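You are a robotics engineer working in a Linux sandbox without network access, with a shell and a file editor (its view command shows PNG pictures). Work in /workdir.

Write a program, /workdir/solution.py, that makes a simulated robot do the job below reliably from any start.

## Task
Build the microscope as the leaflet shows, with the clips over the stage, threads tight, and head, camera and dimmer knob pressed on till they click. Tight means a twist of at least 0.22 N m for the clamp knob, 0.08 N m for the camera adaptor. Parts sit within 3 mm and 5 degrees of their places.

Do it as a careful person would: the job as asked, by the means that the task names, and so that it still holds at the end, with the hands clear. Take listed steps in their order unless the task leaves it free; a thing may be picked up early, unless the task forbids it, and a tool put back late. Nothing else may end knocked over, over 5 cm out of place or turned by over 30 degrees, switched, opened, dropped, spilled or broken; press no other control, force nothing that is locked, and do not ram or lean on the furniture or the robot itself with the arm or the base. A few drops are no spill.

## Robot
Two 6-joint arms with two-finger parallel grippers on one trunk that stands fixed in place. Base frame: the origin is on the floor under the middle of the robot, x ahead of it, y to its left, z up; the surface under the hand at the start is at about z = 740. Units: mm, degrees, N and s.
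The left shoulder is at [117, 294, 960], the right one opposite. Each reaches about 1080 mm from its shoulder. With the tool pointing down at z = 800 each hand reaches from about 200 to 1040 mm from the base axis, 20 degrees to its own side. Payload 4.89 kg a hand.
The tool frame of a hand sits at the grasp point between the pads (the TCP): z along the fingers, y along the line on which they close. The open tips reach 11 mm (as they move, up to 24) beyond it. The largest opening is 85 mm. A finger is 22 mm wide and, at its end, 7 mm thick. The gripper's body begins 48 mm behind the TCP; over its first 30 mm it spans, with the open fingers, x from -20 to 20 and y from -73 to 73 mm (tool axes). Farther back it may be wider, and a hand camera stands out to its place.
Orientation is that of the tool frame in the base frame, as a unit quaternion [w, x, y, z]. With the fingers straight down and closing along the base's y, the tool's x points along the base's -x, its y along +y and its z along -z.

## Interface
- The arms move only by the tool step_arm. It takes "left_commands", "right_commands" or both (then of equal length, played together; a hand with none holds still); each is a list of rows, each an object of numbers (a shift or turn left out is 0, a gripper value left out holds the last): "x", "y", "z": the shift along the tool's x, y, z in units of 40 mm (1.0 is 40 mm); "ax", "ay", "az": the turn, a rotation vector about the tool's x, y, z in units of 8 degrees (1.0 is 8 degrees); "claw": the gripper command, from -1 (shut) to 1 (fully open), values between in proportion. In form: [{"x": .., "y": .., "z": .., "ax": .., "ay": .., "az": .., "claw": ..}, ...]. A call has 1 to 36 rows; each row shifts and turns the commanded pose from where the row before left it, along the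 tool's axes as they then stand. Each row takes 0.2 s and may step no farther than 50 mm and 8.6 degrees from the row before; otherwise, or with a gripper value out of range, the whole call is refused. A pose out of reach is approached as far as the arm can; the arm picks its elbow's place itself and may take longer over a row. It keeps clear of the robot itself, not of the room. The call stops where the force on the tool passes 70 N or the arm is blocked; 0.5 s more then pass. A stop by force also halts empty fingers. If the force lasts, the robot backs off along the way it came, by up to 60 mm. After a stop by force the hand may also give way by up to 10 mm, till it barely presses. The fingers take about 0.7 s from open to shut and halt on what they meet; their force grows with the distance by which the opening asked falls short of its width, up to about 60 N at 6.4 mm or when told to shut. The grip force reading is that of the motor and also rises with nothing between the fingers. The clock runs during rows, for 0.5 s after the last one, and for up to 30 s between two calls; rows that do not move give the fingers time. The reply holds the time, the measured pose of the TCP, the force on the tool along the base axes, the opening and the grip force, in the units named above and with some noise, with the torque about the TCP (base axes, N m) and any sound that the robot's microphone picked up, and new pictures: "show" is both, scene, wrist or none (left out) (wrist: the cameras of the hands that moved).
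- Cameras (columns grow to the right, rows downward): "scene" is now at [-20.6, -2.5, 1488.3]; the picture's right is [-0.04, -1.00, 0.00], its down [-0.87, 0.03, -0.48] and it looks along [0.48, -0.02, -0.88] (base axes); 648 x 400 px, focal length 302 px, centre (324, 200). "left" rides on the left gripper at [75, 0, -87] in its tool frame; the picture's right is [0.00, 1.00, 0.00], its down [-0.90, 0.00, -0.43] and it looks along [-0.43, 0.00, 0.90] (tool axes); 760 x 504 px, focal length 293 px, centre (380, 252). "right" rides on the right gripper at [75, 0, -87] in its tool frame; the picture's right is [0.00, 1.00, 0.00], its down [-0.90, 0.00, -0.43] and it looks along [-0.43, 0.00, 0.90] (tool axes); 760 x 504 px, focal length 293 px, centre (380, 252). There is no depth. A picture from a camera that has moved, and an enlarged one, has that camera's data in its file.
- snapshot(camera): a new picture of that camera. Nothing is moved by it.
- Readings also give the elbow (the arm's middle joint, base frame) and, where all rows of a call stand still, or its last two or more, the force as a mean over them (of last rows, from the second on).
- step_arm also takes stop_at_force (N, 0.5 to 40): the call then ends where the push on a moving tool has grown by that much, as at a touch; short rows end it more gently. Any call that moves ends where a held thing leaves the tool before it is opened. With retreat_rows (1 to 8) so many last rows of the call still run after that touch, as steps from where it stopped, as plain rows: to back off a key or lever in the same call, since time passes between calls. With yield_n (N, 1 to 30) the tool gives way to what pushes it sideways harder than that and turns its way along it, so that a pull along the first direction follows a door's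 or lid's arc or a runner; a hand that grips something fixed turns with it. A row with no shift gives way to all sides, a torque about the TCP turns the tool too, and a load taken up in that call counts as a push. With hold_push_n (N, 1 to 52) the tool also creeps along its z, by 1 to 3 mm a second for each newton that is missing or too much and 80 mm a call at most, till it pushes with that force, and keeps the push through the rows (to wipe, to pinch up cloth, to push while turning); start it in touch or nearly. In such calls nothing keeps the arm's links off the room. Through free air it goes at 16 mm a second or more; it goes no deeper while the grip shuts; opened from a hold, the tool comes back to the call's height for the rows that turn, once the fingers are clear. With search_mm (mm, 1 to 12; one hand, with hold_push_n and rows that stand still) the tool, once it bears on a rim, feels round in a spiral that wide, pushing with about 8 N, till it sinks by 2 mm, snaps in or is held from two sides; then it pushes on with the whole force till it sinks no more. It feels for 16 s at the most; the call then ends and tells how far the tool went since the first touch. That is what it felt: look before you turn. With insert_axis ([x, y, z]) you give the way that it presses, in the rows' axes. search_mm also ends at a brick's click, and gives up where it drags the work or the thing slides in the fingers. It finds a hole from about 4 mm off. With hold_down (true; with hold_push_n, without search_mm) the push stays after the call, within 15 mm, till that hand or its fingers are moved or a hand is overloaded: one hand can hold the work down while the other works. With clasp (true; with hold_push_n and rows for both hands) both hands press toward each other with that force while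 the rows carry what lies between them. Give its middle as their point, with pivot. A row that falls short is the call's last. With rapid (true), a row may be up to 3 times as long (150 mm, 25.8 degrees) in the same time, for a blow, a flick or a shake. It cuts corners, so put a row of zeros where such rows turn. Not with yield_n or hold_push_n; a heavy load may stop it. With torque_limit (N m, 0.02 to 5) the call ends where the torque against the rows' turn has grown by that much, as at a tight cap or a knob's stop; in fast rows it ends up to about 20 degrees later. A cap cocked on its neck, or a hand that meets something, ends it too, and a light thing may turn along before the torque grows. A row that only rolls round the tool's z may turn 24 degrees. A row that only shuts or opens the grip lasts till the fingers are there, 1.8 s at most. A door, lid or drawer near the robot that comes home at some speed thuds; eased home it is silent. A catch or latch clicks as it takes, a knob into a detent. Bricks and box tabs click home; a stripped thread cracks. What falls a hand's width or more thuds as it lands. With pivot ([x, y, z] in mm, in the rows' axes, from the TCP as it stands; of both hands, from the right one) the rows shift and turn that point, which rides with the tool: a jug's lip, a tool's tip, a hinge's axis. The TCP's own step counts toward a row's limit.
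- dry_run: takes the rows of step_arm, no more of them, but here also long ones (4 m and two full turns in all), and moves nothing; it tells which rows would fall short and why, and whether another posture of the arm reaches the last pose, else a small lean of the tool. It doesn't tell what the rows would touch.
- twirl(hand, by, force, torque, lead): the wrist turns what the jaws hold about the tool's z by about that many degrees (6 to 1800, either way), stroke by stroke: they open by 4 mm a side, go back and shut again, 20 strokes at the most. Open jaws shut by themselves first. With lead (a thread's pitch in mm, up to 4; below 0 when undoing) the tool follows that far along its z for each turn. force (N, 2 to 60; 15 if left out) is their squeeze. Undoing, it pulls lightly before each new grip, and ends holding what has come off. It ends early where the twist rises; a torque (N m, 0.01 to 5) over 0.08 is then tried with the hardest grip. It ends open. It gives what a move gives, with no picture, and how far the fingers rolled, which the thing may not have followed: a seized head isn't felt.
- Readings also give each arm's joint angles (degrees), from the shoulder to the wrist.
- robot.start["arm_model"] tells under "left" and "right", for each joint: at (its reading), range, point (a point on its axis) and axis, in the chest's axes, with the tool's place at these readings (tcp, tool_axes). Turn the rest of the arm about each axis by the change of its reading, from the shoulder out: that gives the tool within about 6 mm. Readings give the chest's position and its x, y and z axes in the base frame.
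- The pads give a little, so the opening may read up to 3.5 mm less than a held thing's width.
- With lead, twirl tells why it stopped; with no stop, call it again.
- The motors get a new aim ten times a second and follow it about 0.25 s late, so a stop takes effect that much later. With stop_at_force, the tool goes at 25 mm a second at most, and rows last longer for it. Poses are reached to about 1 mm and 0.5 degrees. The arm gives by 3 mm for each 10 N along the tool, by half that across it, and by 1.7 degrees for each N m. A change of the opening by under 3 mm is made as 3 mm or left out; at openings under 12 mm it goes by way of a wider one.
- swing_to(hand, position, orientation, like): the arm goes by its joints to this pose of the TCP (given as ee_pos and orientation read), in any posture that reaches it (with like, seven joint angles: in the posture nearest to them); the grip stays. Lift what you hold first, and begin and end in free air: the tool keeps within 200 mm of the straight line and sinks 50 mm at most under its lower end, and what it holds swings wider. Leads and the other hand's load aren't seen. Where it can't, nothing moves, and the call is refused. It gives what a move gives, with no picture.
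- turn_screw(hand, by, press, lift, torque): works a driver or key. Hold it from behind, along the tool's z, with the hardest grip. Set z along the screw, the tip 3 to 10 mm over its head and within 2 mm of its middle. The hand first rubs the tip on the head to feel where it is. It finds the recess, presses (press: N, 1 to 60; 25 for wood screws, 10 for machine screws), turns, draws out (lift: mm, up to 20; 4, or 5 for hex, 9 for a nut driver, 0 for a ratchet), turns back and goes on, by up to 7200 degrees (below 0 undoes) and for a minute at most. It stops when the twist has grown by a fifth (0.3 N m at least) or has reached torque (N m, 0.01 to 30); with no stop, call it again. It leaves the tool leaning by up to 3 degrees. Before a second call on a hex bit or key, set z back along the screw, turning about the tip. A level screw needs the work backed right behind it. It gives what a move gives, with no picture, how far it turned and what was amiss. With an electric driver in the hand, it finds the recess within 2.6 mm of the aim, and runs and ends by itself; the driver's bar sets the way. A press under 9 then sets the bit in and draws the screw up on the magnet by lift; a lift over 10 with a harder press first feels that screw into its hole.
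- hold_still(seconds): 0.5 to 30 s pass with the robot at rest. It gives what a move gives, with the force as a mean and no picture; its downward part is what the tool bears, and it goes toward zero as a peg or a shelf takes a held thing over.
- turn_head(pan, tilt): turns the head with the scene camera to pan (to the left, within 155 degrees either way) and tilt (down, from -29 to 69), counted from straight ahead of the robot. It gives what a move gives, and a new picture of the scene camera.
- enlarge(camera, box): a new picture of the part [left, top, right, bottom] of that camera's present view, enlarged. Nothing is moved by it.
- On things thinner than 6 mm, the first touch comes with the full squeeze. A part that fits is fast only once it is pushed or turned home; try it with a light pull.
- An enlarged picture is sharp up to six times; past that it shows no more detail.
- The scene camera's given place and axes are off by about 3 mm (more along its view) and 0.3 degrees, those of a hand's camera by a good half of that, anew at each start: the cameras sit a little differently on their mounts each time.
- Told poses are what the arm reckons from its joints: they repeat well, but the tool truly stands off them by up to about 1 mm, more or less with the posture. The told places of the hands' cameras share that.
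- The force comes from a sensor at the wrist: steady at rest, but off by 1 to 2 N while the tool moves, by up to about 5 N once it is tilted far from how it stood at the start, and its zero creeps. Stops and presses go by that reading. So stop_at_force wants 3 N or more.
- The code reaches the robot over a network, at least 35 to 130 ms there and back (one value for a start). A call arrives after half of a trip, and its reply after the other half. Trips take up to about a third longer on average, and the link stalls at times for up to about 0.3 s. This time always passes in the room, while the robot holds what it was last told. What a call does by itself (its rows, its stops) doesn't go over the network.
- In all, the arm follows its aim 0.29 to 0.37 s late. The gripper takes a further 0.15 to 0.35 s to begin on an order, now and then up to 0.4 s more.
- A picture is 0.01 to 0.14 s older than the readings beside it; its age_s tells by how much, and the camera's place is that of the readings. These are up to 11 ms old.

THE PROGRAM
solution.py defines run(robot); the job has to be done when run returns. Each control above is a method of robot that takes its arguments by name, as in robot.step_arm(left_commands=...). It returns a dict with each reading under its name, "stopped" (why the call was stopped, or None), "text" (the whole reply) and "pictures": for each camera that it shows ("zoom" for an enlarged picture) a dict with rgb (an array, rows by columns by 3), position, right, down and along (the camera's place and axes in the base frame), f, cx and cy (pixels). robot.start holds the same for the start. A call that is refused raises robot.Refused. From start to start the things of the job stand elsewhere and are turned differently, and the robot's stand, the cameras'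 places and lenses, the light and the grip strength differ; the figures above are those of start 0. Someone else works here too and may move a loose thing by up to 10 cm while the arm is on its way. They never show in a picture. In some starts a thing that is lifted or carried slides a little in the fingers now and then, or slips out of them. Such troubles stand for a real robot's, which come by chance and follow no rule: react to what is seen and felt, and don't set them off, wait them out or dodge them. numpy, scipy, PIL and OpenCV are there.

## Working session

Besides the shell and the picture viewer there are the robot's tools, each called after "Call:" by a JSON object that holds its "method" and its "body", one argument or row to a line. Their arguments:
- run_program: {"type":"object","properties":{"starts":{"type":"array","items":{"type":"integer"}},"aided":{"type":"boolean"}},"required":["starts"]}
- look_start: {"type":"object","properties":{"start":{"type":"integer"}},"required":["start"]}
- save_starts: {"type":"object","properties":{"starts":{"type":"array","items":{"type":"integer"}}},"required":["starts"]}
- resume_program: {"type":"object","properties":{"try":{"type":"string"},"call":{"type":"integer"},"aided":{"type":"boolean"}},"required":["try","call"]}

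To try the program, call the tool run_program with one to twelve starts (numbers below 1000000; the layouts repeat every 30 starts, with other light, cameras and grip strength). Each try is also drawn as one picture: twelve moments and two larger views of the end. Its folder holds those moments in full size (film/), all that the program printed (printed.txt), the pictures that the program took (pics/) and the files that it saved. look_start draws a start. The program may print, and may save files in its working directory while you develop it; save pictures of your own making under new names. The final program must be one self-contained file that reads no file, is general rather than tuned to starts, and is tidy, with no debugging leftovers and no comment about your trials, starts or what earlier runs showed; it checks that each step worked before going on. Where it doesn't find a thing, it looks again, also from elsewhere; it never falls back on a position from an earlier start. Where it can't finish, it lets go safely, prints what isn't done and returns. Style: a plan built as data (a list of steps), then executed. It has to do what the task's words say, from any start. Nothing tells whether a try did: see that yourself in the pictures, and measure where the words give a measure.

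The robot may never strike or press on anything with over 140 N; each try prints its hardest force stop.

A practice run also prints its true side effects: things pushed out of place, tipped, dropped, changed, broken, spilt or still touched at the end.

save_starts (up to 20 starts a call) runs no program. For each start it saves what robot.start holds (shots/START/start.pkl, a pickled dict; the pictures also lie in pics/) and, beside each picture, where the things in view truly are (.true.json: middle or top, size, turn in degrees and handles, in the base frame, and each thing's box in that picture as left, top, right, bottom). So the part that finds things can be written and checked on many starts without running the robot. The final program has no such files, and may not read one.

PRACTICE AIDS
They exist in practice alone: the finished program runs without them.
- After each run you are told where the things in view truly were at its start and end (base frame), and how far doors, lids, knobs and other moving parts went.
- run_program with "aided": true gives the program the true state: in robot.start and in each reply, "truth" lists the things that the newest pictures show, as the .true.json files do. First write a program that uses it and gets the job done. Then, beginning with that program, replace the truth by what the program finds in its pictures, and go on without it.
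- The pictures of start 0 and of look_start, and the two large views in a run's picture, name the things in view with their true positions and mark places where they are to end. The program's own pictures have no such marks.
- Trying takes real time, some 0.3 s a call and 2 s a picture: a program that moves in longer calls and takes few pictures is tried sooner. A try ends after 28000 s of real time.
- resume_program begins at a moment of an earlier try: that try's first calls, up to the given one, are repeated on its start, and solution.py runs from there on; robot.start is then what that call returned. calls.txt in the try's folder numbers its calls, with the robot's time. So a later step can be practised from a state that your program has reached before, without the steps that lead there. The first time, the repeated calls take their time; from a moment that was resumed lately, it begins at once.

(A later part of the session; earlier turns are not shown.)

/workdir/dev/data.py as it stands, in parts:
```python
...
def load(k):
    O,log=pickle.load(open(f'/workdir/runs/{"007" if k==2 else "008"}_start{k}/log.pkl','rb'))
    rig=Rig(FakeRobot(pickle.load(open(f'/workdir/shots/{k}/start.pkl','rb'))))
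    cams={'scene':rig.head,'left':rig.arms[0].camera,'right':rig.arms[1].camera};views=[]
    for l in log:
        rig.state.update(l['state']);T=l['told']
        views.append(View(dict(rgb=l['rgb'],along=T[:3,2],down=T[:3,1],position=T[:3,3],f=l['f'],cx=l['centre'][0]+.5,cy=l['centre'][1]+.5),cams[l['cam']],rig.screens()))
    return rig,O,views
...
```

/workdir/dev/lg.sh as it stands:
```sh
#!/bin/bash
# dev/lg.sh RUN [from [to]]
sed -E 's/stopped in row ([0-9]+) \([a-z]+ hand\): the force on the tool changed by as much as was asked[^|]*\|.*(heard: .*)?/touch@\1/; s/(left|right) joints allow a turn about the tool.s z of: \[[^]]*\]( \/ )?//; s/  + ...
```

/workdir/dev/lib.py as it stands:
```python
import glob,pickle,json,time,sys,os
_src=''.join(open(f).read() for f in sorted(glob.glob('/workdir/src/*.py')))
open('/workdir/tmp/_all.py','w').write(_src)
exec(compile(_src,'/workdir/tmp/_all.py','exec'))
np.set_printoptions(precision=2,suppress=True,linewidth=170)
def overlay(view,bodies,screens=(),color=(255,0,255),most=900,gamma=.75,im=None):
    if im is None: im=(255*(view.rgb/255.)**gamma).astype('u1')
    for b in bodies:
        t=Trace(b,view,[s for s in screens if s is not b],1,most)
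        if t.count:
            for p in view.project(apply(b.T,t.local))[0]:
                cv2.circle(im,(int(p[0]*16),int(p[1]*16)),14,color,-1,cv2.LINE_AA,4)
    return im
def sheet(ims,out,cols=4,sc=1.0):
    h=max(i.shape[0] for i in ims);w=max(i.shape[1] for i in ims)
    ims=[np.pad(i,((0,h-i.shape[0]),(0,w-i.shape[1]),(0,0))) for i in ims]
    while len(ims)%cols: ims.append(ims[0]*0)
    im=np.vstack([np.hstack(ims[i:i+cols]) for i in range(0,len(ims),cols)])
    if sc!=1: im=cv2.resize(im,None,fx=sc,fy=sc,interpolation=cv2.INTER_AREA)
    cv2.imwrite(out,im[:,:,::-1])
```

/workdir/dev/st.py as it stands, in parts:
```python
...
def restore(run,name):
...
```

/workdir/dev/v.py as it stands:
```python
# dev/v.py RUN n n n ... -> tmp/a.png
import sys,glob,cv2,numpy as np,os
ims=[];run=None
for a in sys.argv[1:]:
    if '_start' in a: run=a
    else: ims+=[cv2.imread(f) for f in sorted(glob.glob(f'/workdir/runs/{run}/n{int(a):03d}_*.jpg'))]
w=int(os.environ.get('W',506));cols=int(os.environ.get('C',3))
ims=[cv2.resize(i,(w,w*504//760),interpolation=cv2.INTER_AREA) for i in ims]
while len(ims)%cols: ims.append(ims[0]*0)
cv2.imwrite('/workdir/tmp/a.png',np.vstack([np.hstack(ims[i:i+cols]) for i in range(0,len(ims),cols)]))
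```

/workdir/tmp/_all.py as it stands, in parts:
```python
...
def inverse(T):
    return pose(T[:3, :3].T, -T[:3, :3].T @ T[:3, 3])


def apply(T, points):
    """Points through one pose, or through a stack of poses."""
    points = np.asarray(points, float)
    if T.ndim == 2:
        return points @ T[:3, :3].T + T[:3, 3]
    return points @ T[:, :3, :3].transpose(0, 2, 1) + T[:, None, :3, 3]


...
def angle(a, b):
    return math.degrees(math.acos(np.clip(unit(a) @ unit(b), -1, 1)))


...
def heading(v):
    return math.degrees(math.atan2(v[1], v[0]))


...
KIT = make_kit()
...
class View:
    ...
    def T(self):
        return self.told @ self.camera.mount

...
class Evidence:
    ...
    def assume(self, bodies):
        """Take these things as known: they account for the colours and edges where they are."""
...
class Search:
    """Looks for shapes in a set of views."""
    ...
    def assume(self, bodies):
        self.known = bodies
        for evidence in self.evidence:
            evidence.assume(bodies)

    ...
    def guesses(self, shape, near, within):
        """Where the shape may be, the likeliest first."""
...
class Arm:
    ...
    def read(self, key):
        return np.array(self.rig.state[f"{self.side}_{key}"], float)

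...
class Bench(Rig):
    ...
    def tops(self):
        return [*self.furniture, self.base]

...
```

```bash
cd /workdir && python - <<'E'
import json,glob
J=json.load(open(glob.glob('/workdir/shots/18/pics/*scene*true.json')[0]))
for t in J['things']: print({k:v for k,v in t.items() if k in('name','centre','yaw','tilt','top','middle')})
E
bash dev/lg.sh 019_start18 | awk '/^== 11 /,/^== 12 /' | cut -c1-200 | head -30; bash dev/lg.sh 019_start18 | grep stock | head -3; ls shots/18/pics; cat src/f_find.py | sed -n 215,482p
```

```text
{'name': 'stage plate', 'centre': [290.0, 127.0, 756.0], 'yaw': -152.0, 'tilt': 0}
{'name': 'stage clip', 'centre': [390.0, 266.0, 756.0], 'yaw': 30.0, 'tilt': 90}
{'name': 'stage clip', 'centre': [413.0, 100.0, 756.0], 'yaw': -137.0, 'tilt': 90}
{'name': 'long spacer', 'centre': [372.0, -201.0, 770.0], 'yaw': 86.0, 'tilt': 0}
{'name': 'short spacer', 'centre': [488.0, 87.0, 758.0], 'yaw': 165.0, 'tilt': 0}
{'name': 'ring light', 'centre': [516.0, 180.0, 764.0], 'yaw': -90.0, 'tilt': 0}
{'name': 'focus arm', 'centre': [517.0, 253.0, 768.0], 'yaw': -90.0, 'tilt': 0}
{'name': 'column washer', 'centre': [560.0, 100.0, 754.0], 'yaw': -90.0, 'tilt': 0}
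{'name': 'zoom body', 'centre': [289.0, 24.0, 787.0], 'yaw': 138.0, 'tilt': 0}
{'name': 'eye tube', 'centre': [433.0, -165.0, 769.0], 'yaw': -10.0, 'tilt': 0}
{'name': 'eyepiece', 'centre': [478.0, -146.0, 768.0], 'yaw': 174.0, 'tilt': 0}
{'name': 'eye cup', 'centre': [465.0, -220.0, 759.0], 'yaw': -151.0, 'tilt': 0}
{'name': 'eye tube', 'centre': [337.0, -134.0, 769.0], 'yaw': 50.0, 'tilt': 0}
{'name': 'eyepiece', 'centre': [277.0, -225.0, 768.0], 'yaw': 179.0, 'tilt': 0}
{'name': 'eye cup', 'centre': [276.0, -168.0, 759.0], 'yaw': -142.0, 'tilt': 0}
{'name': 'dimmer knob', 'centre': [294.0, -350.0, 752.0], 'yaw': -15.0, 'tilt': 38}
== 11 head call 465 t 1147 real 1505
 1161s inspect True [ 666.1 -280.2 776.4] 0.90 [61]
 1161s move right w 40 open 54.00 cost 3.33 slants [1. 0.] tip [20. 0. 21.] cam -180 to [444. -26. 897.] 0
 1167s hover 0.52 [ 0.12 -0.31 -0.28] 1.39 [62]
 1172s grip 40.00 40 46.4 [ 0.4 0.2 -0.3]
 1186s track 0.55 188 [2.1 1.27 0. ] -0.24
 1186s track 0.00 0 [0. 0. 0.] 0.00
 1186s line up 0.43 312 [-0.13 -0.42 0.38]
 1186s load [0.42, 0.42, 0.43, 0.17, 0.42, 0.42, 0.41, 0.42, 0.18, 0.13, 0.13, 0.1] 530 [1.02 0.91 0.08] [ 0.18 -0.03 1.04] [63]
 1193s touch 1.92 10 [ 0.3 0.3 -1.2]
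 1195s down 1.60 [ 0.8 0.4 -2.6]
 1198s track 0.56 250 [ 0.36 -0.39 0. ] -0.09
 1198s track 0.25 9 [0.13 0.18 0. ] 0.01
 1198s line up 0.29 85 [-0.6 -0.57 -1.04]
 1198s check [0.44, 0.44, 0.46, 0.15] 573 [-0.45 -0.06 2.74] [0.03 0.27 0.35] lean 0.44 0.36 [64]
 1198s colours 0.21 2.74
 # 496 step_arm 40 | heard: snap
 1210s pressed 0.33 snap [1. 0.3 2. ]
 1214s track 0.52 287 [-0.13 0.08 0. ] 0.03
 1214s track 0.27 6 [0.52 0.43 0. ] -0.00
 1214s line up 0.18 103 [-0.52 -0.65 -0.64]
 1214s check [0.46, 0.45, 0.26, 0.09] 600 [-0.72 -0.5 1.25] [0.02 0.2 0.2 ] lean 0.46 0.35 [65]
 1214s colours 0.19 1.25
== 12 camera adaptor call 501 t 1214 real 1583
 stock 20 of 20 t 114 [('camera adaptor', 557, -232, 763, 91), ('dimmer knob', 295, -349, 750, 39), ('stage clip', 413, 101, 754, 89), ('stage clip', 389, 265, 755, 91)] ['scrap tray', 'tube rack', 'eyepiece rack', 'head rack', 'clip rack']
 stock 8 of 8 t 1314 [('camera adaptor', 558, -232, 762, 90)] ['scrap tray', 'tube rack', 'eyepiece rack', 'head rack', 'clip rack']
 stock 8 of 8 t 1422 [('camera adaptor', 558, -232, 762, 89)] ['scrap tray', 'tube rack', 'eyepiece rack', 'head rack', 'clip rack']
000_left.json
000_left.png
000_left.true.json
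000_right.json
000_right.png
000_right.true.json
000_scene.json
000_scene.png
000_scene.true.json


class Aspects:
    """Samples of the surface and the edges of a shape that show from each of many directions."""
    COUNT, SAMPLES = 160, 80
    _heights = np.linspace(-1, 1, COUNT)
    DIRECTIONS = np.column_stack([np.sqrt(1 - _heights ** 2) * np.cos(2.39996 * np.arange(COUNT)),
                                  np.sqrt(1 - _heights ** 2) * np.sin(2.39996 * np.arange(COUNT)), _heights])

    def __init__(self, shape):
        self.shape = shape
        self.points = np.zeros((self.COUNT, 3, 3, self.SAMPLES), np.float32)    # xyz of surface, edge, a step along it
        self.materials = np.zeros((self.COUNT, self.SAMPLES), np.int8)
        self.area, self.length = np.zeros((2, self.COUNT))

    def nearest(self, directions):
        index = np.argmax(directions @ self.DIRECTIONS.T, axis=1)
        for k in np.unique(index[self.area[index] == 0]):
            self._sample(k)
        return index

    def _sample(self, k):
        shape, toward = self.shape, self.DIRECTIONS[k]
        eye = shape.middle + (300 + 2 * shape.radius) * toward
        areas = shape.areas * np.maximum(shape.normals @ toward, 0)
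        chosen = spread(areas, 2 * self.SAMPLES, RNG)
        seen = ~shape.hides(shape.points[chosen] + 0.3 * shape.normals[chosen], eye)
        faces = RNG.permutation(chosen[seen][spread(np.ones(seen.sum()), self.SAMPLES, RNG)])
        edges = RNG.permutation(np.resize(shape.outline(eye, self.SAMPLES, RNG), self.SAMPLES))
        self.points[k] = np.stack([shape.points[faces], shape.edges[edges],
                                   shape.edges[edges] + unit(shape.ways[edges])]).transpose(2, 0, 1)
        self.materials[k] = shape.materials[faces]
        self.area[k] = areas.sum() * seen.mean()
        self.length[k] = 2 * shape.radius + 4 * math.sqrt(self.area[k])


aspects_of = cache(Aspects)


def without(items, others):
    items = list(items)
    for other in others:
        items.remove(other)
    return items


class Ground:
    """The heights of the tops that things can lie on."""
    CELLS, CELL = 900, 2.0

    def __init__(self, bodies):
        tops = [body for body in bodies if body.shape.materials[0] != OTHER]
        self.level = min(body.bounds[1][2] for body in tops)
        self.heights = np.full((self.CELLS, self.CELLS), self.level, np.float32)
        for body in tops:
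            for _, hull in body.shape.hulls:
                corners = apply(body.T, hull)
                if corners[:, 2].max() < self.level + 40:
                    covered = cv2.fillConvexPoly(np.zeros(self.heights.shape, np.uint8),
                                                 cv2.convexHull(np.stack(self._cells(corners)[::-1], 1)), 1)
                    covered = cv2.erode(covered, np.ones((3, 3))) > 0
                    self.heights[covered] = np.maximum(self.heights[covered], corners[:, 2].max())

    def _cells(self, points):
        return tuple((points[..., k] / self.CELL + self.CELLS / 2).astype(np.int32).clip(0, self.CELLS - 1)
                     for k in (0, 1))

    def under(self, points):
        return self.heights[self._cells(points)]

    def float_of(self, shape, poses):
        """How high above the ground the shape is at each pose."""
        points = apply(poses.astype(np.float32), shape.feet)
        return (points[..., 2] - self.under(points)).min(1)


@dataclass(eq=False)
class Guess:
    body: Body
    score: float
    merit: float        # the score for each view that shows it, against what a clear one gives
    views: float

    def clashes(self, body):
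        """Whether it takes the body's room, or may be no more than one of the body's dark holes."""
        return self.body.overlaps(body) or self.merit < Search.SURE and body.encloses(self.body.middle)


class Search:
    """Looks for shapes in a set of views."""
    EDGE_WORTH = 22.0       # square millimetres of colour that a millimetre of edge is worth
    BELIED, POOR, FAIR, SURE = -0.2, 0.05, 0.2, 0.5      # merits

    def __init__(self, views, furniture):
        self.ground, self.evidence = Ground(furniture), []
        self.add(views)
        self.assume(furniture)

    def add(self, views):
        self.evidence += [Evidence(view, self.ground.level) for view in views]

    def assume(self, bodies):
        self.known = bodies
        for evidence in self.evidence:
            evidence.assume(bodies)

    def marks(self, shape, poses, samples=Aspects.SAMPLES):
        shown, colour, edges = sum(evidence.judge(aspects_of(shape), poses, samples) for evidence in self.evidence).T
        return colour + self.EDGE_WORTH * edges, shown

    def rate(self, body, ceiling=math.inf):
        score, shown = (float(v[0]) for v in self.marks(body.shape, body.T[None]))
        score = min(score, ceiling)
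        aspects = aspects_of(body.shape)
        index = aspects.nearest(body.T[2:3, :3])[0]
        clear = 3 * aspects.area[index] + 0.8 * self.EDGE_WORTH * aspects.length[index]
        return Guess(body, score, float(score / (clear * max(shown, 0.5))), shown)

    def spots(self, middle, within, count):
        """Places near the ground where something lies that isn't accounted for, the plainest first."""
        steps = np.arange(-within, within, 3.0)
        points = np.stack([*np.meshgrid(middle[0] + steps, middle[1] + steps), np.zeros((len(steps),) * 2)], -1)
        points[..., 2] = self.ground.under(points) + 6
        odd, shown = sum(np.array(evidence.oddness(points), np.float32) for evidence in self.evidence)
        odd = np.maximum(odd / (shown + 1.5) - 0.5, 0)
        odd = ndimage.gaussian_filter(0.2 * odd + ndimage.grey_opening(odd, 3), 2.0)      # thin lines count little
        peaks = (odd == ndimage.maximum_filter(odd, 9)) & (odd > 0.02)
        in_holes = np.any([body.encloses(points[peaks]) for body in self.known], 0)
        return points[peaks][np.argsort(-odd[peaks] * np.where(in_holes, 0.1, 1))[:count]]

    def _seeds(self, materials, near, within):
        """For each material, an eye and a ray through a pixel that has its looks and isn't accounted for."""
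        points = near + RNG.uniform(-within, within, (int(np.clip(10 * within ** 2, 0, 30000)), 3)) * (1, 1, 0)
        points[:, 2] = self.ground.under(points) + RNG.uniform(0, 30, len(points))
        sights = [evidence.cells(evidence.pixels(points)[0]) for evidence in self.evidence]
        eyes, rays = np.zeros((2, len(materials), 3))
        for material in set(materials):
            weights = [np.maximum(evidence.odds(cells, material) - 0.5, 0) ** 2 * inside + 1e-6 * inside + 1e-12
                       for evidence, (cells, inside) in zip(self.evidence, sights)]
            these = RNG.permutation(np.flatnonzero(materials == material))
            views, picks = np.divmod(spread(np.concatenate(weights), len(these), RNG), len(points))
            for k in set(views):
                eyes[these[views == k]] = self.evidence[k].view.eye
                rays[these[views == k]] = self.evidence[k].rays(sights[k][0][picks[views == k]])
        return eyes, rays

    def _proposals(self, shape, count, near, within):
        """Poses at rest that put a piece of the shape on a pixel of that piece's colour."""
        poses = RNG.choice(shape.rests, count)
        poses[RNG.random(count) < (0.4 if shape.tips else 1)] = np.eye(4)
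        spins = Rotation.from_rotvec(RNG.uniform(0, 2 * math.pi, (count, 1)) * Z)
        tilts = Rotation.from_rotvec(RNG.normal(0, 0.4, (count, 3)) * (RNG.random((count, 1)) < 0.4 * shape.tips))
        poses[:, :3, :3] = (tilts * spins).as_matrix() @ poses[:, :3, :3]
        aspects = aspects_of(shape)
        index, sample = aspects.nearest(poses[:, 2, :3]), RNG.integers(aspects.SAMPLES, size=count)
        offsets = (poses[:, :3, :3] @ aspects.points[index, :, 0, sample, None])[..., 0]
        eyes, rays = self._seeds(aspects.materials[index, sample], near, within)
        poses[:, 2, 3] = self.ground.level + 8 - (poses[:, 2, :3] @ shape.feet.T).min(1)
        for _ in range(2):
            along = (poses[:, 2, 3] + offsets[:, 2] - eyes[:, 2]) / np.minimum(rays[:, 2], -0.05)
            poses[:, :3, 3] = eyes + rays * along[:, None] - offsets
            poses[:, 2, 3] -= self.ground.float_of(shape, poses)
        return poses

    def _vary(self, shape, poses, reach):
        """Poses near these: shifted, spun, rolled or tipped, and again about on the ground."""
        count = len(poses)
        size = reach * RNG.choice([0.3, 0.6, 1.2], (count, 1))
        tip, spin, roll, settle = (RNG.random((count, 4)) < (0.3 * shape.tips, 0.6, 0.2, 0.6)).T
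        turns = RNG.normal(size=(count, 3)) * np.column_stack([tip, tip, spin])
        turns += RNG.normal(size=(count, 1)) * poses[:, :3, 2] * roll[:, None]
        R = Rotation.from_rotvec(1.5 * turns * size / shape.radius).as_matrix()
        middles = poses[:, :3, :3] @ shape.middle + poses[:, :3, 3]
        varied = poses.copy()
        varied[:, :3, :3] = R @ poses[:, :3, :3]
        varied[:, :3, 3] = middles + 0.7 * size * RNG.normal(size=(count, 3)) - varied[:, :3, :3] @ shape.middle
        afloat = self.ground.float_of(shape, varied)
        varied[:, 2, 3] -= np.where(settle, afloat, np.minimum(afloat + 6, 0))
        return varied

    def _distinct(self, shape, poses, scores, count):
        """The best poses, few at any one place."""
        middles = poses[:, :3, :3] @ shape.middle + poses[:, :3, 3]
        scores, chosen = scores.astype(float), []
        for _ in range(count):
            best = int(np.argmax(scores))
            chosen.append(best)
            near = np.linalg.norm(middles - middles[best], axis=1) < 0.6 * shape.radius
            alike = near & (poses[:, :3, 2] @ poses[best, :3, 2] > 0.8) & (
                (shape.symmetry != 360) | (poses[:, :3, 0] @ poses[best, :3, 0] > 0.7))
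            scores[near] -= 0.12 * np.abs(scores[near])
            scores[alike] = -1e12
        return poses[chosen]

    def climb(self, shape, poses, reaches, brood, samples=Aspects.SAMPLES):
        """Improve each pose by small chance steps; poses that float or stand on their heads count less."""
        for reach in reaches:
            broods = self._vary(shape, np.repeat(poses, brood, 0), reach).reshape(len(poses), brood, 4, 4)
            broods[:, 0] = poses
            flat = broods.reshape(-1, 4, 4)
            scores = self.marks(shape, flat, samples)[0]
            doubt = 0.015 * np.maximum(self.ground.float_of(shape, flat) - 1, 0) + 0.04 * (1 - flat[:, 2, 2]) ** 2
            scores = (scores - doubt * np.abs(scores)).reshape(len(poses), brood)
            poses = broods[np.arange(len(poses)), scores.argmax(1)]
        return poses, scores.max(1)

    def guesses(self, shape, near, within):
        """Where the shape may be, the likeliest first."""
        wide = within > 60
        poses = self._proposals(shape, 3000 if wide else 2000, near, within)
        scores = self.marks(shape, poses, 16)[0]
        stride = 0.2 * shape.radius + 2
        for count, reaches, brood, samples in ((48 if wide else 30, np.geomspace(stride, 0.5 * stride, 4), 12, 24),
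                                               (14 if wide else 10, np.geomspace(0.7 * stride, 2, 6), 16, 48),
                                               (5 if wide else 4, np.geomspace(3, 0.8, 8), 20, 80)):
            poses, scores = self.climb(shape, self._distinct(shape, poses, scores, count), reaches, brood, samples)
        return [self.rate(Body(shape, poses[k]), scores[k]) for k in np.argsort(-scores)]

    def polish(self, body):
        """The best pose near the body's own, its quarter turns and its nearest level rest."""
        shape = body.shape
        rests = np.concatenate([np.eye(4)[None], shape.rests])
        rest = rests[np.argmax(rests[:, 2, :3] @ body.T[2, :3])]
        starts = [body.T, turned(body.T, align(body.T[:3, :3] @ rest[2, :3], Z), body.middle)]
        if shape.symmetry == 360:
            starts += [body.T @ turn(Z, spin) for spin in (90, 180, 270)]
        poses, scores = self.climb(shape, np.array(starts * 2), np.geomspace(5, 2, 5), 16, 48)
        poses, scores = self.climb(shape, poses[np.argsort(-scores)[:3]], np.geomspace(3, 0.7, 9), 24)
        guess = self.rate(Body(shape, poses[scores.argmax()]), scores.max())
        if guess.merit < self.SURE:
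            fit = fit_edges(shape, guess.body.T, [evidence.view for evidence in self.evidence], reach=3.5, most=80)
            guess = max(guess, self.rate(Body(shape, fit.T)), key=lambda guess: guess.score)
        return guess

    def _settle(self, pool, wanted, known):
        """Take guesses from the pool, best first, each against what the earlier ones leave."""
        taken, wanted = [], list(wanted)
        while True:
            pool = [guess for guess in pool if guess.body.shape in wanted and guess.merit > self.POOR
                    and guess.views > 0.25 * min(len(self.evidence), 5)]
            if not pool:
                return taken
            best = max(pool, key=lambda guess: guess.score * min(guess.merit, 0.9))
            taken.append(self.polish(best.body))
            wanted.remove(best.body.shape)
            self.assume(known + [guess.body for guess in taken])
            pool = [guess if not guess.body.near(best.body, 30) else self.rate(guess.body, guess.score)
                    for guess in pool if guess is not best and not guess.clashes(best.body)]

    def find(self, shapes, known, middle, within):
        """Guesses for as many of the shapes as show among the known things."""
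        sure, doubtful = [], []
        for attempt in range(6):
            wanted = without(shapes, [guess.body.shape for guess in sure])
            bodies = known + [guess.body for guess in sure]
            self.assume(bodies)
            places = [(middle, within)] if attempt in (0, 3) or len(wanted) > 6 and attempt < 3 else [
                (spot, 25) for spot in self.spots(middle, within, len(wanted) + attempt)]
            pool = [self.rate(guess.body, guess.score) for guess in doubtful] + [
                guess for shape in dict.fromkeys(wanted) for place in places for guess in self.guesses(shape, *place)]
            taken = self._settle([guess for guess in pool if not any(map(guess.clashes, bodies))], wanted, bodies)
            missing = without(wanted, [guess.body.shape for guess in taken if guess.merit > self.SURE])
            largest = max([shape.areas.sum() for shape in missing], default=0)
            firm = [guess for guess in taken if guess.merit > self.SURE and 2.2 * guess.body.shape.areas.sum() > largest]
            sure, doubtful = sure + firm, without(taken, firm)
            if len(taken) == len(wanted) and (not doubtful or attempt >= 1 and len(wanted) <= 6 and min(g.merit for g in taken) > self.FAIR):
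                break
        return sure + doubtful
```

```bash
cd /workdir && python - <<'E'
exec(open('/workdir/dev/st.py').read())
for d in sorted(glob.glob('/workdir/runs/01[5-9]_start*')):
    run=os.path.basename(d)
    if not os.path.exists(d+'/s00.pkl'): continue
    S=pickle.load(open(d+'/s00.pkl','rb'))
    F=S['furniture'];mat=F[0][1]
    head=[T for n,T in S['loose'] if n=='head']
    print(run,[(n[:4],*apply(inverse(mat),T[:3,3])[:2].round().astype(int).tolist(),round(heading(T[:3,0]))) for n,T in F[4:]],'head',[(*apply(inverse(mat),T[:3,3]).round().astype(int).tolist(),round(angle(T[:3,2],Z))) for T in head])
E
python dev/v.py 019_start18 61 62
```

```text
015_start1 [('scra', 16, -385, 0), ('head', 9, -165, 1), ('tube', -116, -250, 0), ('eyep', -175, -251, 0), ('clip', -225, 235, 0)] head [(9, -164, 16, 1)]
015_start2 [('scra', 17, -388, -81), ('head', 10, -165, 0), ('tube', -115, -250, 0), ('eyep', -175, -250, -180), ('clip', -226, 235, 180)] head [(10, -166, 16, 0)]
015_start4 [('scra', 20, -385, -84), ('head', 8, -165, 0), ('tube', -115, -250, 0), ('clip', -226, 235, 0), ('eyep', -175, -250, 0)] head [(12, -166, 18, 5)]
015_start5 [('scra', 20, -382, 91), ('head', 8, -165, 0), ('tube', -115, -250, -180), ('clip', -225, 235, 180), ('eyep', -175, -250, 0)] head [(10, -164, 17, 2)]
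015_start6 [('scra', 16, -385, 180), ('head', 6, -163, 1), ('tube', -115, -250, 0), ('eyep', -175, -250, 0), ('clip', -226, 234, 0)] head [(9, -165, 16, 1)]
015_start7 [('scra', 40, -385, -1), ('head', 34, -167, -1), ('tube', -91, -251, 0), ('clip', -200, 233, 0), ('eyep', -151, -251, 0)] head [(34, -166, 16, 0)]
016_start10 [('scra', 15, -385, 1), ('head', 9, -165, 0), ('tube', -115, -250, -179), ('eyep', -175, -250, 0), ('clip', -226, 236, 180)] head [(11, -166, 17, 2)]
016_start11 [('scra', 15, -385, 0), ('tube', -116, -251, -180), ('head', 99, -210, -17), ('eyep', -175, -251, 0), ('clip', -225, 235, 0)] head [(98, -210, 17, 2)]
016_start12 [('scra', 15, -385, 0), ('head', 8, -165, 0), ('tube', -115, -251, 0), ('eyep', -175, -251, 0), ('clip', -225, 236, -180)] head [(9, -165, 16, 0)]
016_start7 [('scra', 40, -385, 0), ('head', 34, -166, 0), ('tube', -91, -250, 180), ('clip', -200, 234, 0), ('eyep', -151, -250, 180)] head [(34, -165, 16, 1)]
016_start8 [('scra', 17, -385, 0), ('head', 10, -164, 0), ('tube', -115, -251, 0), ('eyep', -175, -251, 0), ('clip', -225, 236, -180)] head [(10, -165, 16, 0)]
016_start9 [('scra', 14, -385, 3), ('head', 9, -164, 0), ('tube', -115, -250, 180), ('eyep', -175, -250, 180), ('clip', -225, 235, -180)] head [(9, -165, 16, 0)]
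017_start10 [('scra', 15, -385, -178), ('head', 10, -166, 0), ('tube', -115, -251, 0), ('eyep', -175, -251, 0), ('clip', -226, 235, 0)] head [(10, -165, 17, 2)]
017_start14 [('scra', 14, -385, 1), ('head', 9, -165, 0), ('tube', -117, -250, 180), ('eyep', -177, -250, 0), ('clip', -225, 234, 0)] head [(7, -165, 17, 0)]
017_start15 [('scra', 16, -384, -179), ('tube', -115, -250, 1), ('eyep', -175, -250, 0), ('clip', -226, 234, 180), ('head', -216, -156, -86)] head [(-216, -157, 16, 0)]
017_start16 [('scra', 16, -385, -180), ('head', 9, -165, 0), ('tube', -115, -251, -180), ('eyep', -175, -251, 180), ('clip', -225, 235, 180)] head [(10, -166, 16, 0)]
017_start17 [('scra', 15, -385, 0), ('head', 10, -166, 0), ('tube', -115, -250, -180), ('eyep', -175, -250, -180), ('clip', -226, 236, 0)] head [(11, -165, 17, 2)]
017_start7 [('scra', 41, -386, 100), ('tube', -91, -250, 0), ('head', 34, -165, 0), ('clip', -200, 234, 0), ('eyep', -151, -250, 180)] head [(34, -165, 17, 1)]
018_start10 [('scra', 15, -385, 1), ('head', 9, -165, 1), ('tube', -115, -250, 180), ('eyep', -175, -250, -179), ('clip', -226, 236, 180)] head [(10, -165, 16, 0)]
018_start33 [('scra', 16, -385, 1), ('tube', -115, -250, -180), ('eyep', -175, -250, -180), ('head', 8, -165, 0), ('clip', -225, 235, 0)] head [(10, -165, 16, 0)]
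018_start39 [('scra', 15, -385, -179), ('head', 9, -167, -1), ('tube', -115, -250, -180), ('eyep', -175, -251, -180), ('clip', -225, 235, 0)] head [(9, -165, 16, 0)]
018_start44 [('scra', 16, -385, -179), ('head', 10, -165, 0), ('tube', -115, -251, 0), ('eyep', -175, -250, 0), ('clip', -226, 233, 0)] head [(10, -165, 16, 0)]
018_start7 [('scra', 40, -385, 179), ('tube', -91, -250, 0), ('head', 33, -165, 0), ('clip', -200, 234, 0), ('eyep', -151, -250, 180)] head [(35, -165, 17, 2)]
019_start18 [('scra', 15, -385, 0), ('tube', -115, -250, -180), ('eyep', -175, -249, 0), ('head', 121, -260, 78), ('clip', -226, 234, 0)] head [(119, -260, 16, 0)]
019_start31 [('scra', 16, -385, 0), ('head', 10, -166, -1), ('tube', -116, -251, -180), ('eyep', -176, -251, 0), ('clip', -225, 236, 0)] head [(9, -166, 16, 1)]
019_start35 [('scra', 40, -385, -180), ('head', 34, -166, 0), ('tube', -90, -251, -180), ('clip', -201, 236, 180), ('eyep', -150, -250, 180)] head [(33, -165, 16, 1)]
019_start42 [('scra', 16, -385, -179), ('head', 9, -165, 0), ('tube', -115, -250, 0), ('eyep', -175, -250, 180), ('clip', -225, 236, 0)] head [(9, -165, 16, 0)]
019_start44 [('scra', 16, -385, -180), ('head', 11, -166, 0), ('tube', -115, -250, -180), ('eyep', -175, -250, -180), ('clip', -226, 233, 0)] head [(10, -165, 16, 0)]
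019_start7 [('scra', 39, -385, 0), ('tube', -91, -250, -180), ('head', 34, -165, 0), ('clip', -200, 234, 0), ('eyep', -151, -250, 0)] head [(34, -165, 16, 0)]
```

View /workdir/tmp/a.png

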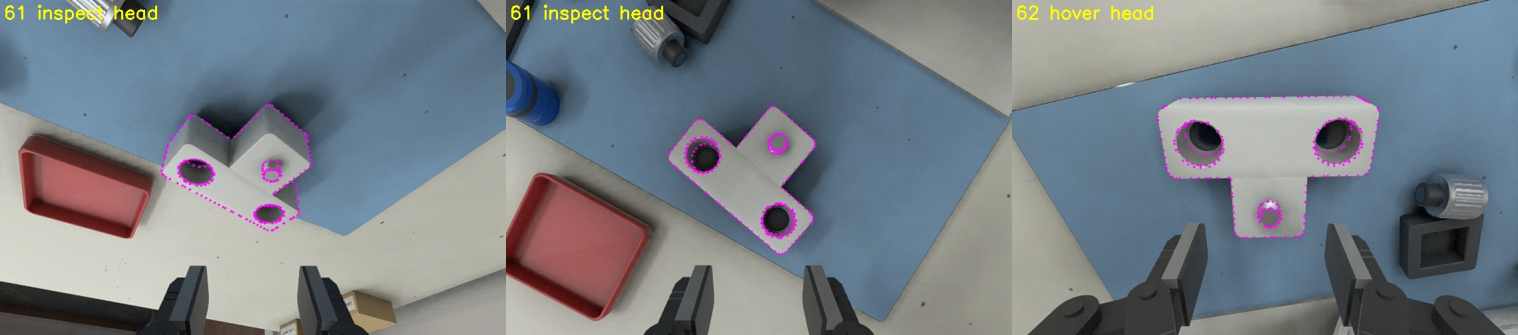

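```bash
cd /workdir && cat dev/lib.py | head -40; python - <<'E'
exec(open('/workdir/dev/st.py').read())
job=restore('019_start18','n066')
s=Search(job.views,job.tops()[:4]+[job.base]);s.assume([b for b in job.bodies if b.shape.name!='head rack'])
for g in s.guesses(KIT['head rack'],np.array([570,-200,755.]),100): print(g.body.T[:3,3].round(1),apply(inverse(job.furniture[0].T),g.body.T[:3,3]).round(),round(heading(g.body.T[:3,0])),round(g.merit,2),round(g.score))
E
python - <<'E'
import cv2,numpy as np
ims=[cv2.imread(f'/workdir/shots/{k}/pics/000_scene.png') for k in (18,11,15,9)]
ims=[cv2.resize(i[60:330,150:520],None,fx=2,fy=2,interpolation=cv2.INTER_CUBIC) for i in ims]
cv2.imwrite('/workdir/tmp/a.png',np.vstack([np.hstack(ims[:2]),np.hstack(ims[2:])]))
E
```

```text
import glob,pickle,json,time,sys,os
_src=''.join(open(f).read() for f in sorted(glob.glob('/workdir/src/*.py')))
open('/workdir/tmp/_all.py','w').write(_src)
exec(compile(_src,'/workdir/tmp/_all.py','exec'))
np.set_printoptions(precision=2,suppress=True,linewidth=170)
def overlay(view,bodies,screens=(),color=(255,0,255),most=900,gamma=.75,im=None):
    if im is None: im=(255*(view.rgb/255.)**gamma).astype('u1')
    for b in bodies:
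        t=Trace(b,view,[s for s in screens if s is not b],1,most)
        if t.count:
            for p in view.project(apply(b.T,t.local))[0]:
                cv2.circle(im,(int(p[0]*16),int(p[1]*16)),14,color,-1,cv2.LINE_AA,4)
    return im
def sheet(ims,out,cols=4,sc=1.0):
    h=max(i.shape[0] for i in ims);w=max(i.shape[1] for i in ims)
    ims=[np.pad(i,((0,h-i.shape[0]),(0,w-i.shape[1]),(0,0))) for i in ims]
    while len(ims)%cols: ims.append(ims[0]*0)
    im=np.vstack([np.hstack(ims[i:i+cols]) for i in range(0,len(ims),cols)])
    if sc!=1: im=cv2.resize(im,None,fx=sc,fy=sc,interpolation=cv2.INTER_AREA)
    cv2.imwrite(out,im[:,:,::-1])
[ 555.1 -189.5  751.3] [   9. -165.   12.] 178 0.42 9494
[ 558.7 -208.3  749.2] [  13. -184.   10.] 23 0.15 2748
[ 467.3 -166.   749.2] [ -79. -141.   10.] -77 0.0 0
[ 483.1 -116.8  771.2] [-63. -92.  32.] 11 0.0 0
[ 462.4 -302.3  749.2] [ -84. -278.   10.] 16 0.0 0
```

View /workdir/tmp/a.png

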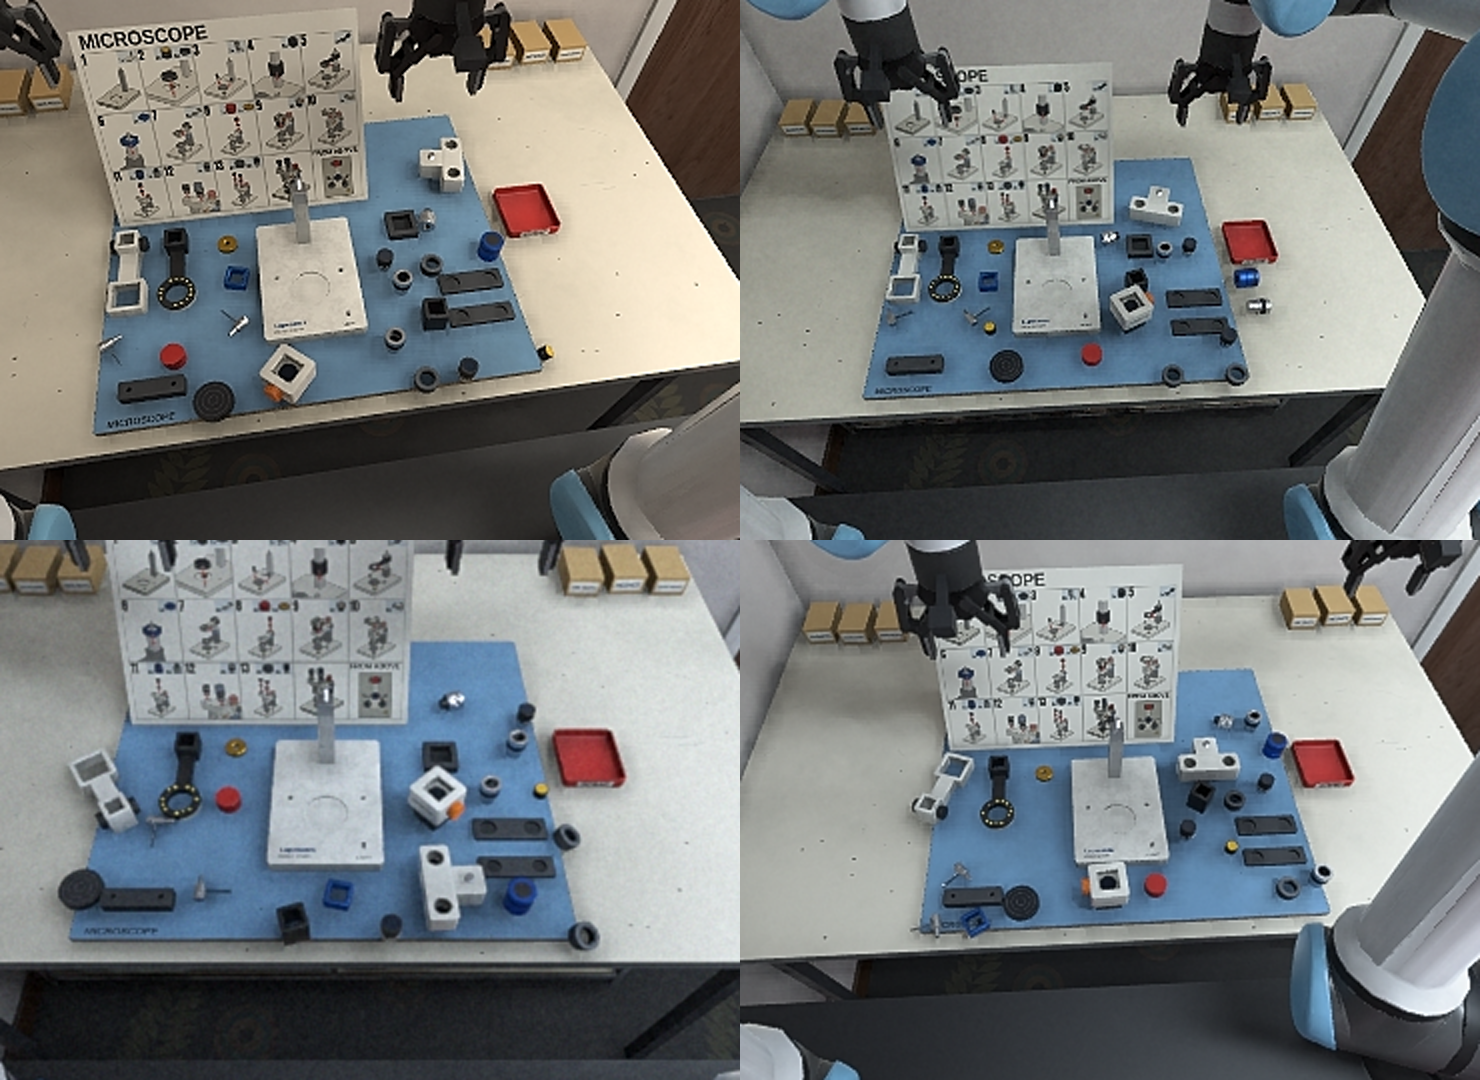

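```bash
cd /workdir && cat dev/sv.py; ls dev tmp | head -120 | tr '\n' ' '; ls runs/019_start18/pics | head -50 | tr '\n' ' '; cat runs/019_start18/pics/$(ls runs/019_start18/pics | grep json | sed -n 12p); df -h . | tail -1
```

```text
exec(open('/workdir/dev/st.py').read())
def survey_views(run,job,first,last):
    cams={c.name:c for c in (job.head,job.arms[0].camera,job.arms[1].camera)};out=[]
    for f in sorted(glob.glob(f'/workdir/runs/{run}/pics/*.json')):
        if f.endswith('true.json'): continue
        k=int(os.path.basename(f)[:3])
        if not first<=k<=last: continue
        d=json.load(open(f));d['rgb']=cv2.imread(f[:-4]+'png')[:,:,::-1];p=np.array(d['position'])
        out.append((os.path.basename(f),d))
    return out
def stock_views(run,job):
    """The views of the first survey, with their cameras and the hands' fingers as screens."""
    out=[];items=survey_views(run,job,0,200);k=[i for i,(n,d) in enumerate(items) if 'scene' in n][2]
    for n,d in items[k+1:k+19]:
        if 'zoom' not in n: break
        T=camera_pose(d)
        if T[2,3]>1400: out.append(View(d,job.head,[b for a in job.arms for b in a.bodies(a.parking)]));continue
        side=0 if len(out)<10 else 1;arm=job.arms[side];tool=T@inverse(arm.camera.seat)
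        out.append(View(d,arm.camera,arm.bodies(tool)+arm.other.bodies(arm.other.parking)))
    return out
dev: bad.py build.py clr.py data.py det.py dimfit.py e1.py ed.py hooks.py joint.py lg.sh lib.py looks.py m1.py margin.py mem.py mkfound.py pic.py plantest.py prep.py r_cal.py r_survey.py rect.py rests.py show1.py show2.py st.py sum.sh sv.py t.py t2.py t3.py t4.py t5.py t6.py t7.py tx.sh v.py why.py x.py  tmp: _all.py a.png b.png cal.pkl cfg.json det0.pkl det10.pkl det13.pkl det14.pkl det16.pkl det17.pkl det19.pkl det2.pkl det3.pkl det5.pkl det6.pkl det7.pkl det8.pkl e1.py found.pkl mounts0.pkl o.txt o0.txt o1 o1.txt o2 prep.pkl q.py r1.txt r2.txt ready0.pkl ready1.pkl ready10.pkl ready11.pkl ready12.pkl ready13.pkl ready14.pkl ready15.pkl ready16.pkl ready17.pkl ready18.pkl ready19.pkl ready2.pkl ready3.pkl ready31.pkl ready33.pkl ready35.pkl ready39.pkl ready4.pkl ready42.pkl ready44.pkl ready5.pkl ready6.pkl ready7.pkl ready8.pkl ready9.pkl res_015_start1.pkl res_016_start7.pkl src_012 src_013 src_016b src_018 000_left.json 000_left.png 000_right.json 000_right.png 000_scene.json 000_scene.png 006_scene.json 006_scene.png 007_zoom.json 007_zoom.png 010_zoom.json 010_zoom.png 012_zoom.json 012_zoom.png 015_zoom.json 015_zoom.png 017_zoom.json 017_zoom.png 020_zoom.json 020_zoom.png 022_zoom.json 022_zoom.png 027_zoom.json 027_zoom.png 029_zoom.json 029_zoom.png 032_zoom.json 032_zoom.png 034_zoom.json 034_zoom.png 037_zoom.json 037_zoom.png 039_zoom.json 039_zoom.png 042_scene.json 042_scene.png 043_zoom.json 043_zoom.png 044_zoom.json 044_zoom.png 045_zoom.json 045_zoom.png 046_zoom.json 046_zoom.png 048_zoom.json 048_zoom.png 051_zoom.json 051_zoom.png 053_zoom.json 053_zoom.png {"position": [495.0, -34.9, 950.4], "right": [-0.1775, -0.9842, 0.001], "down": [-0.8221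, 0.1489, 0.5495], "along": [-0.541, 0.0967, -0.8355], "f": 546.2, "cx": 380.5, "cy": 384.2, "age_s": 0.022}/dev/vda        252G   12G   71G  14% /
```

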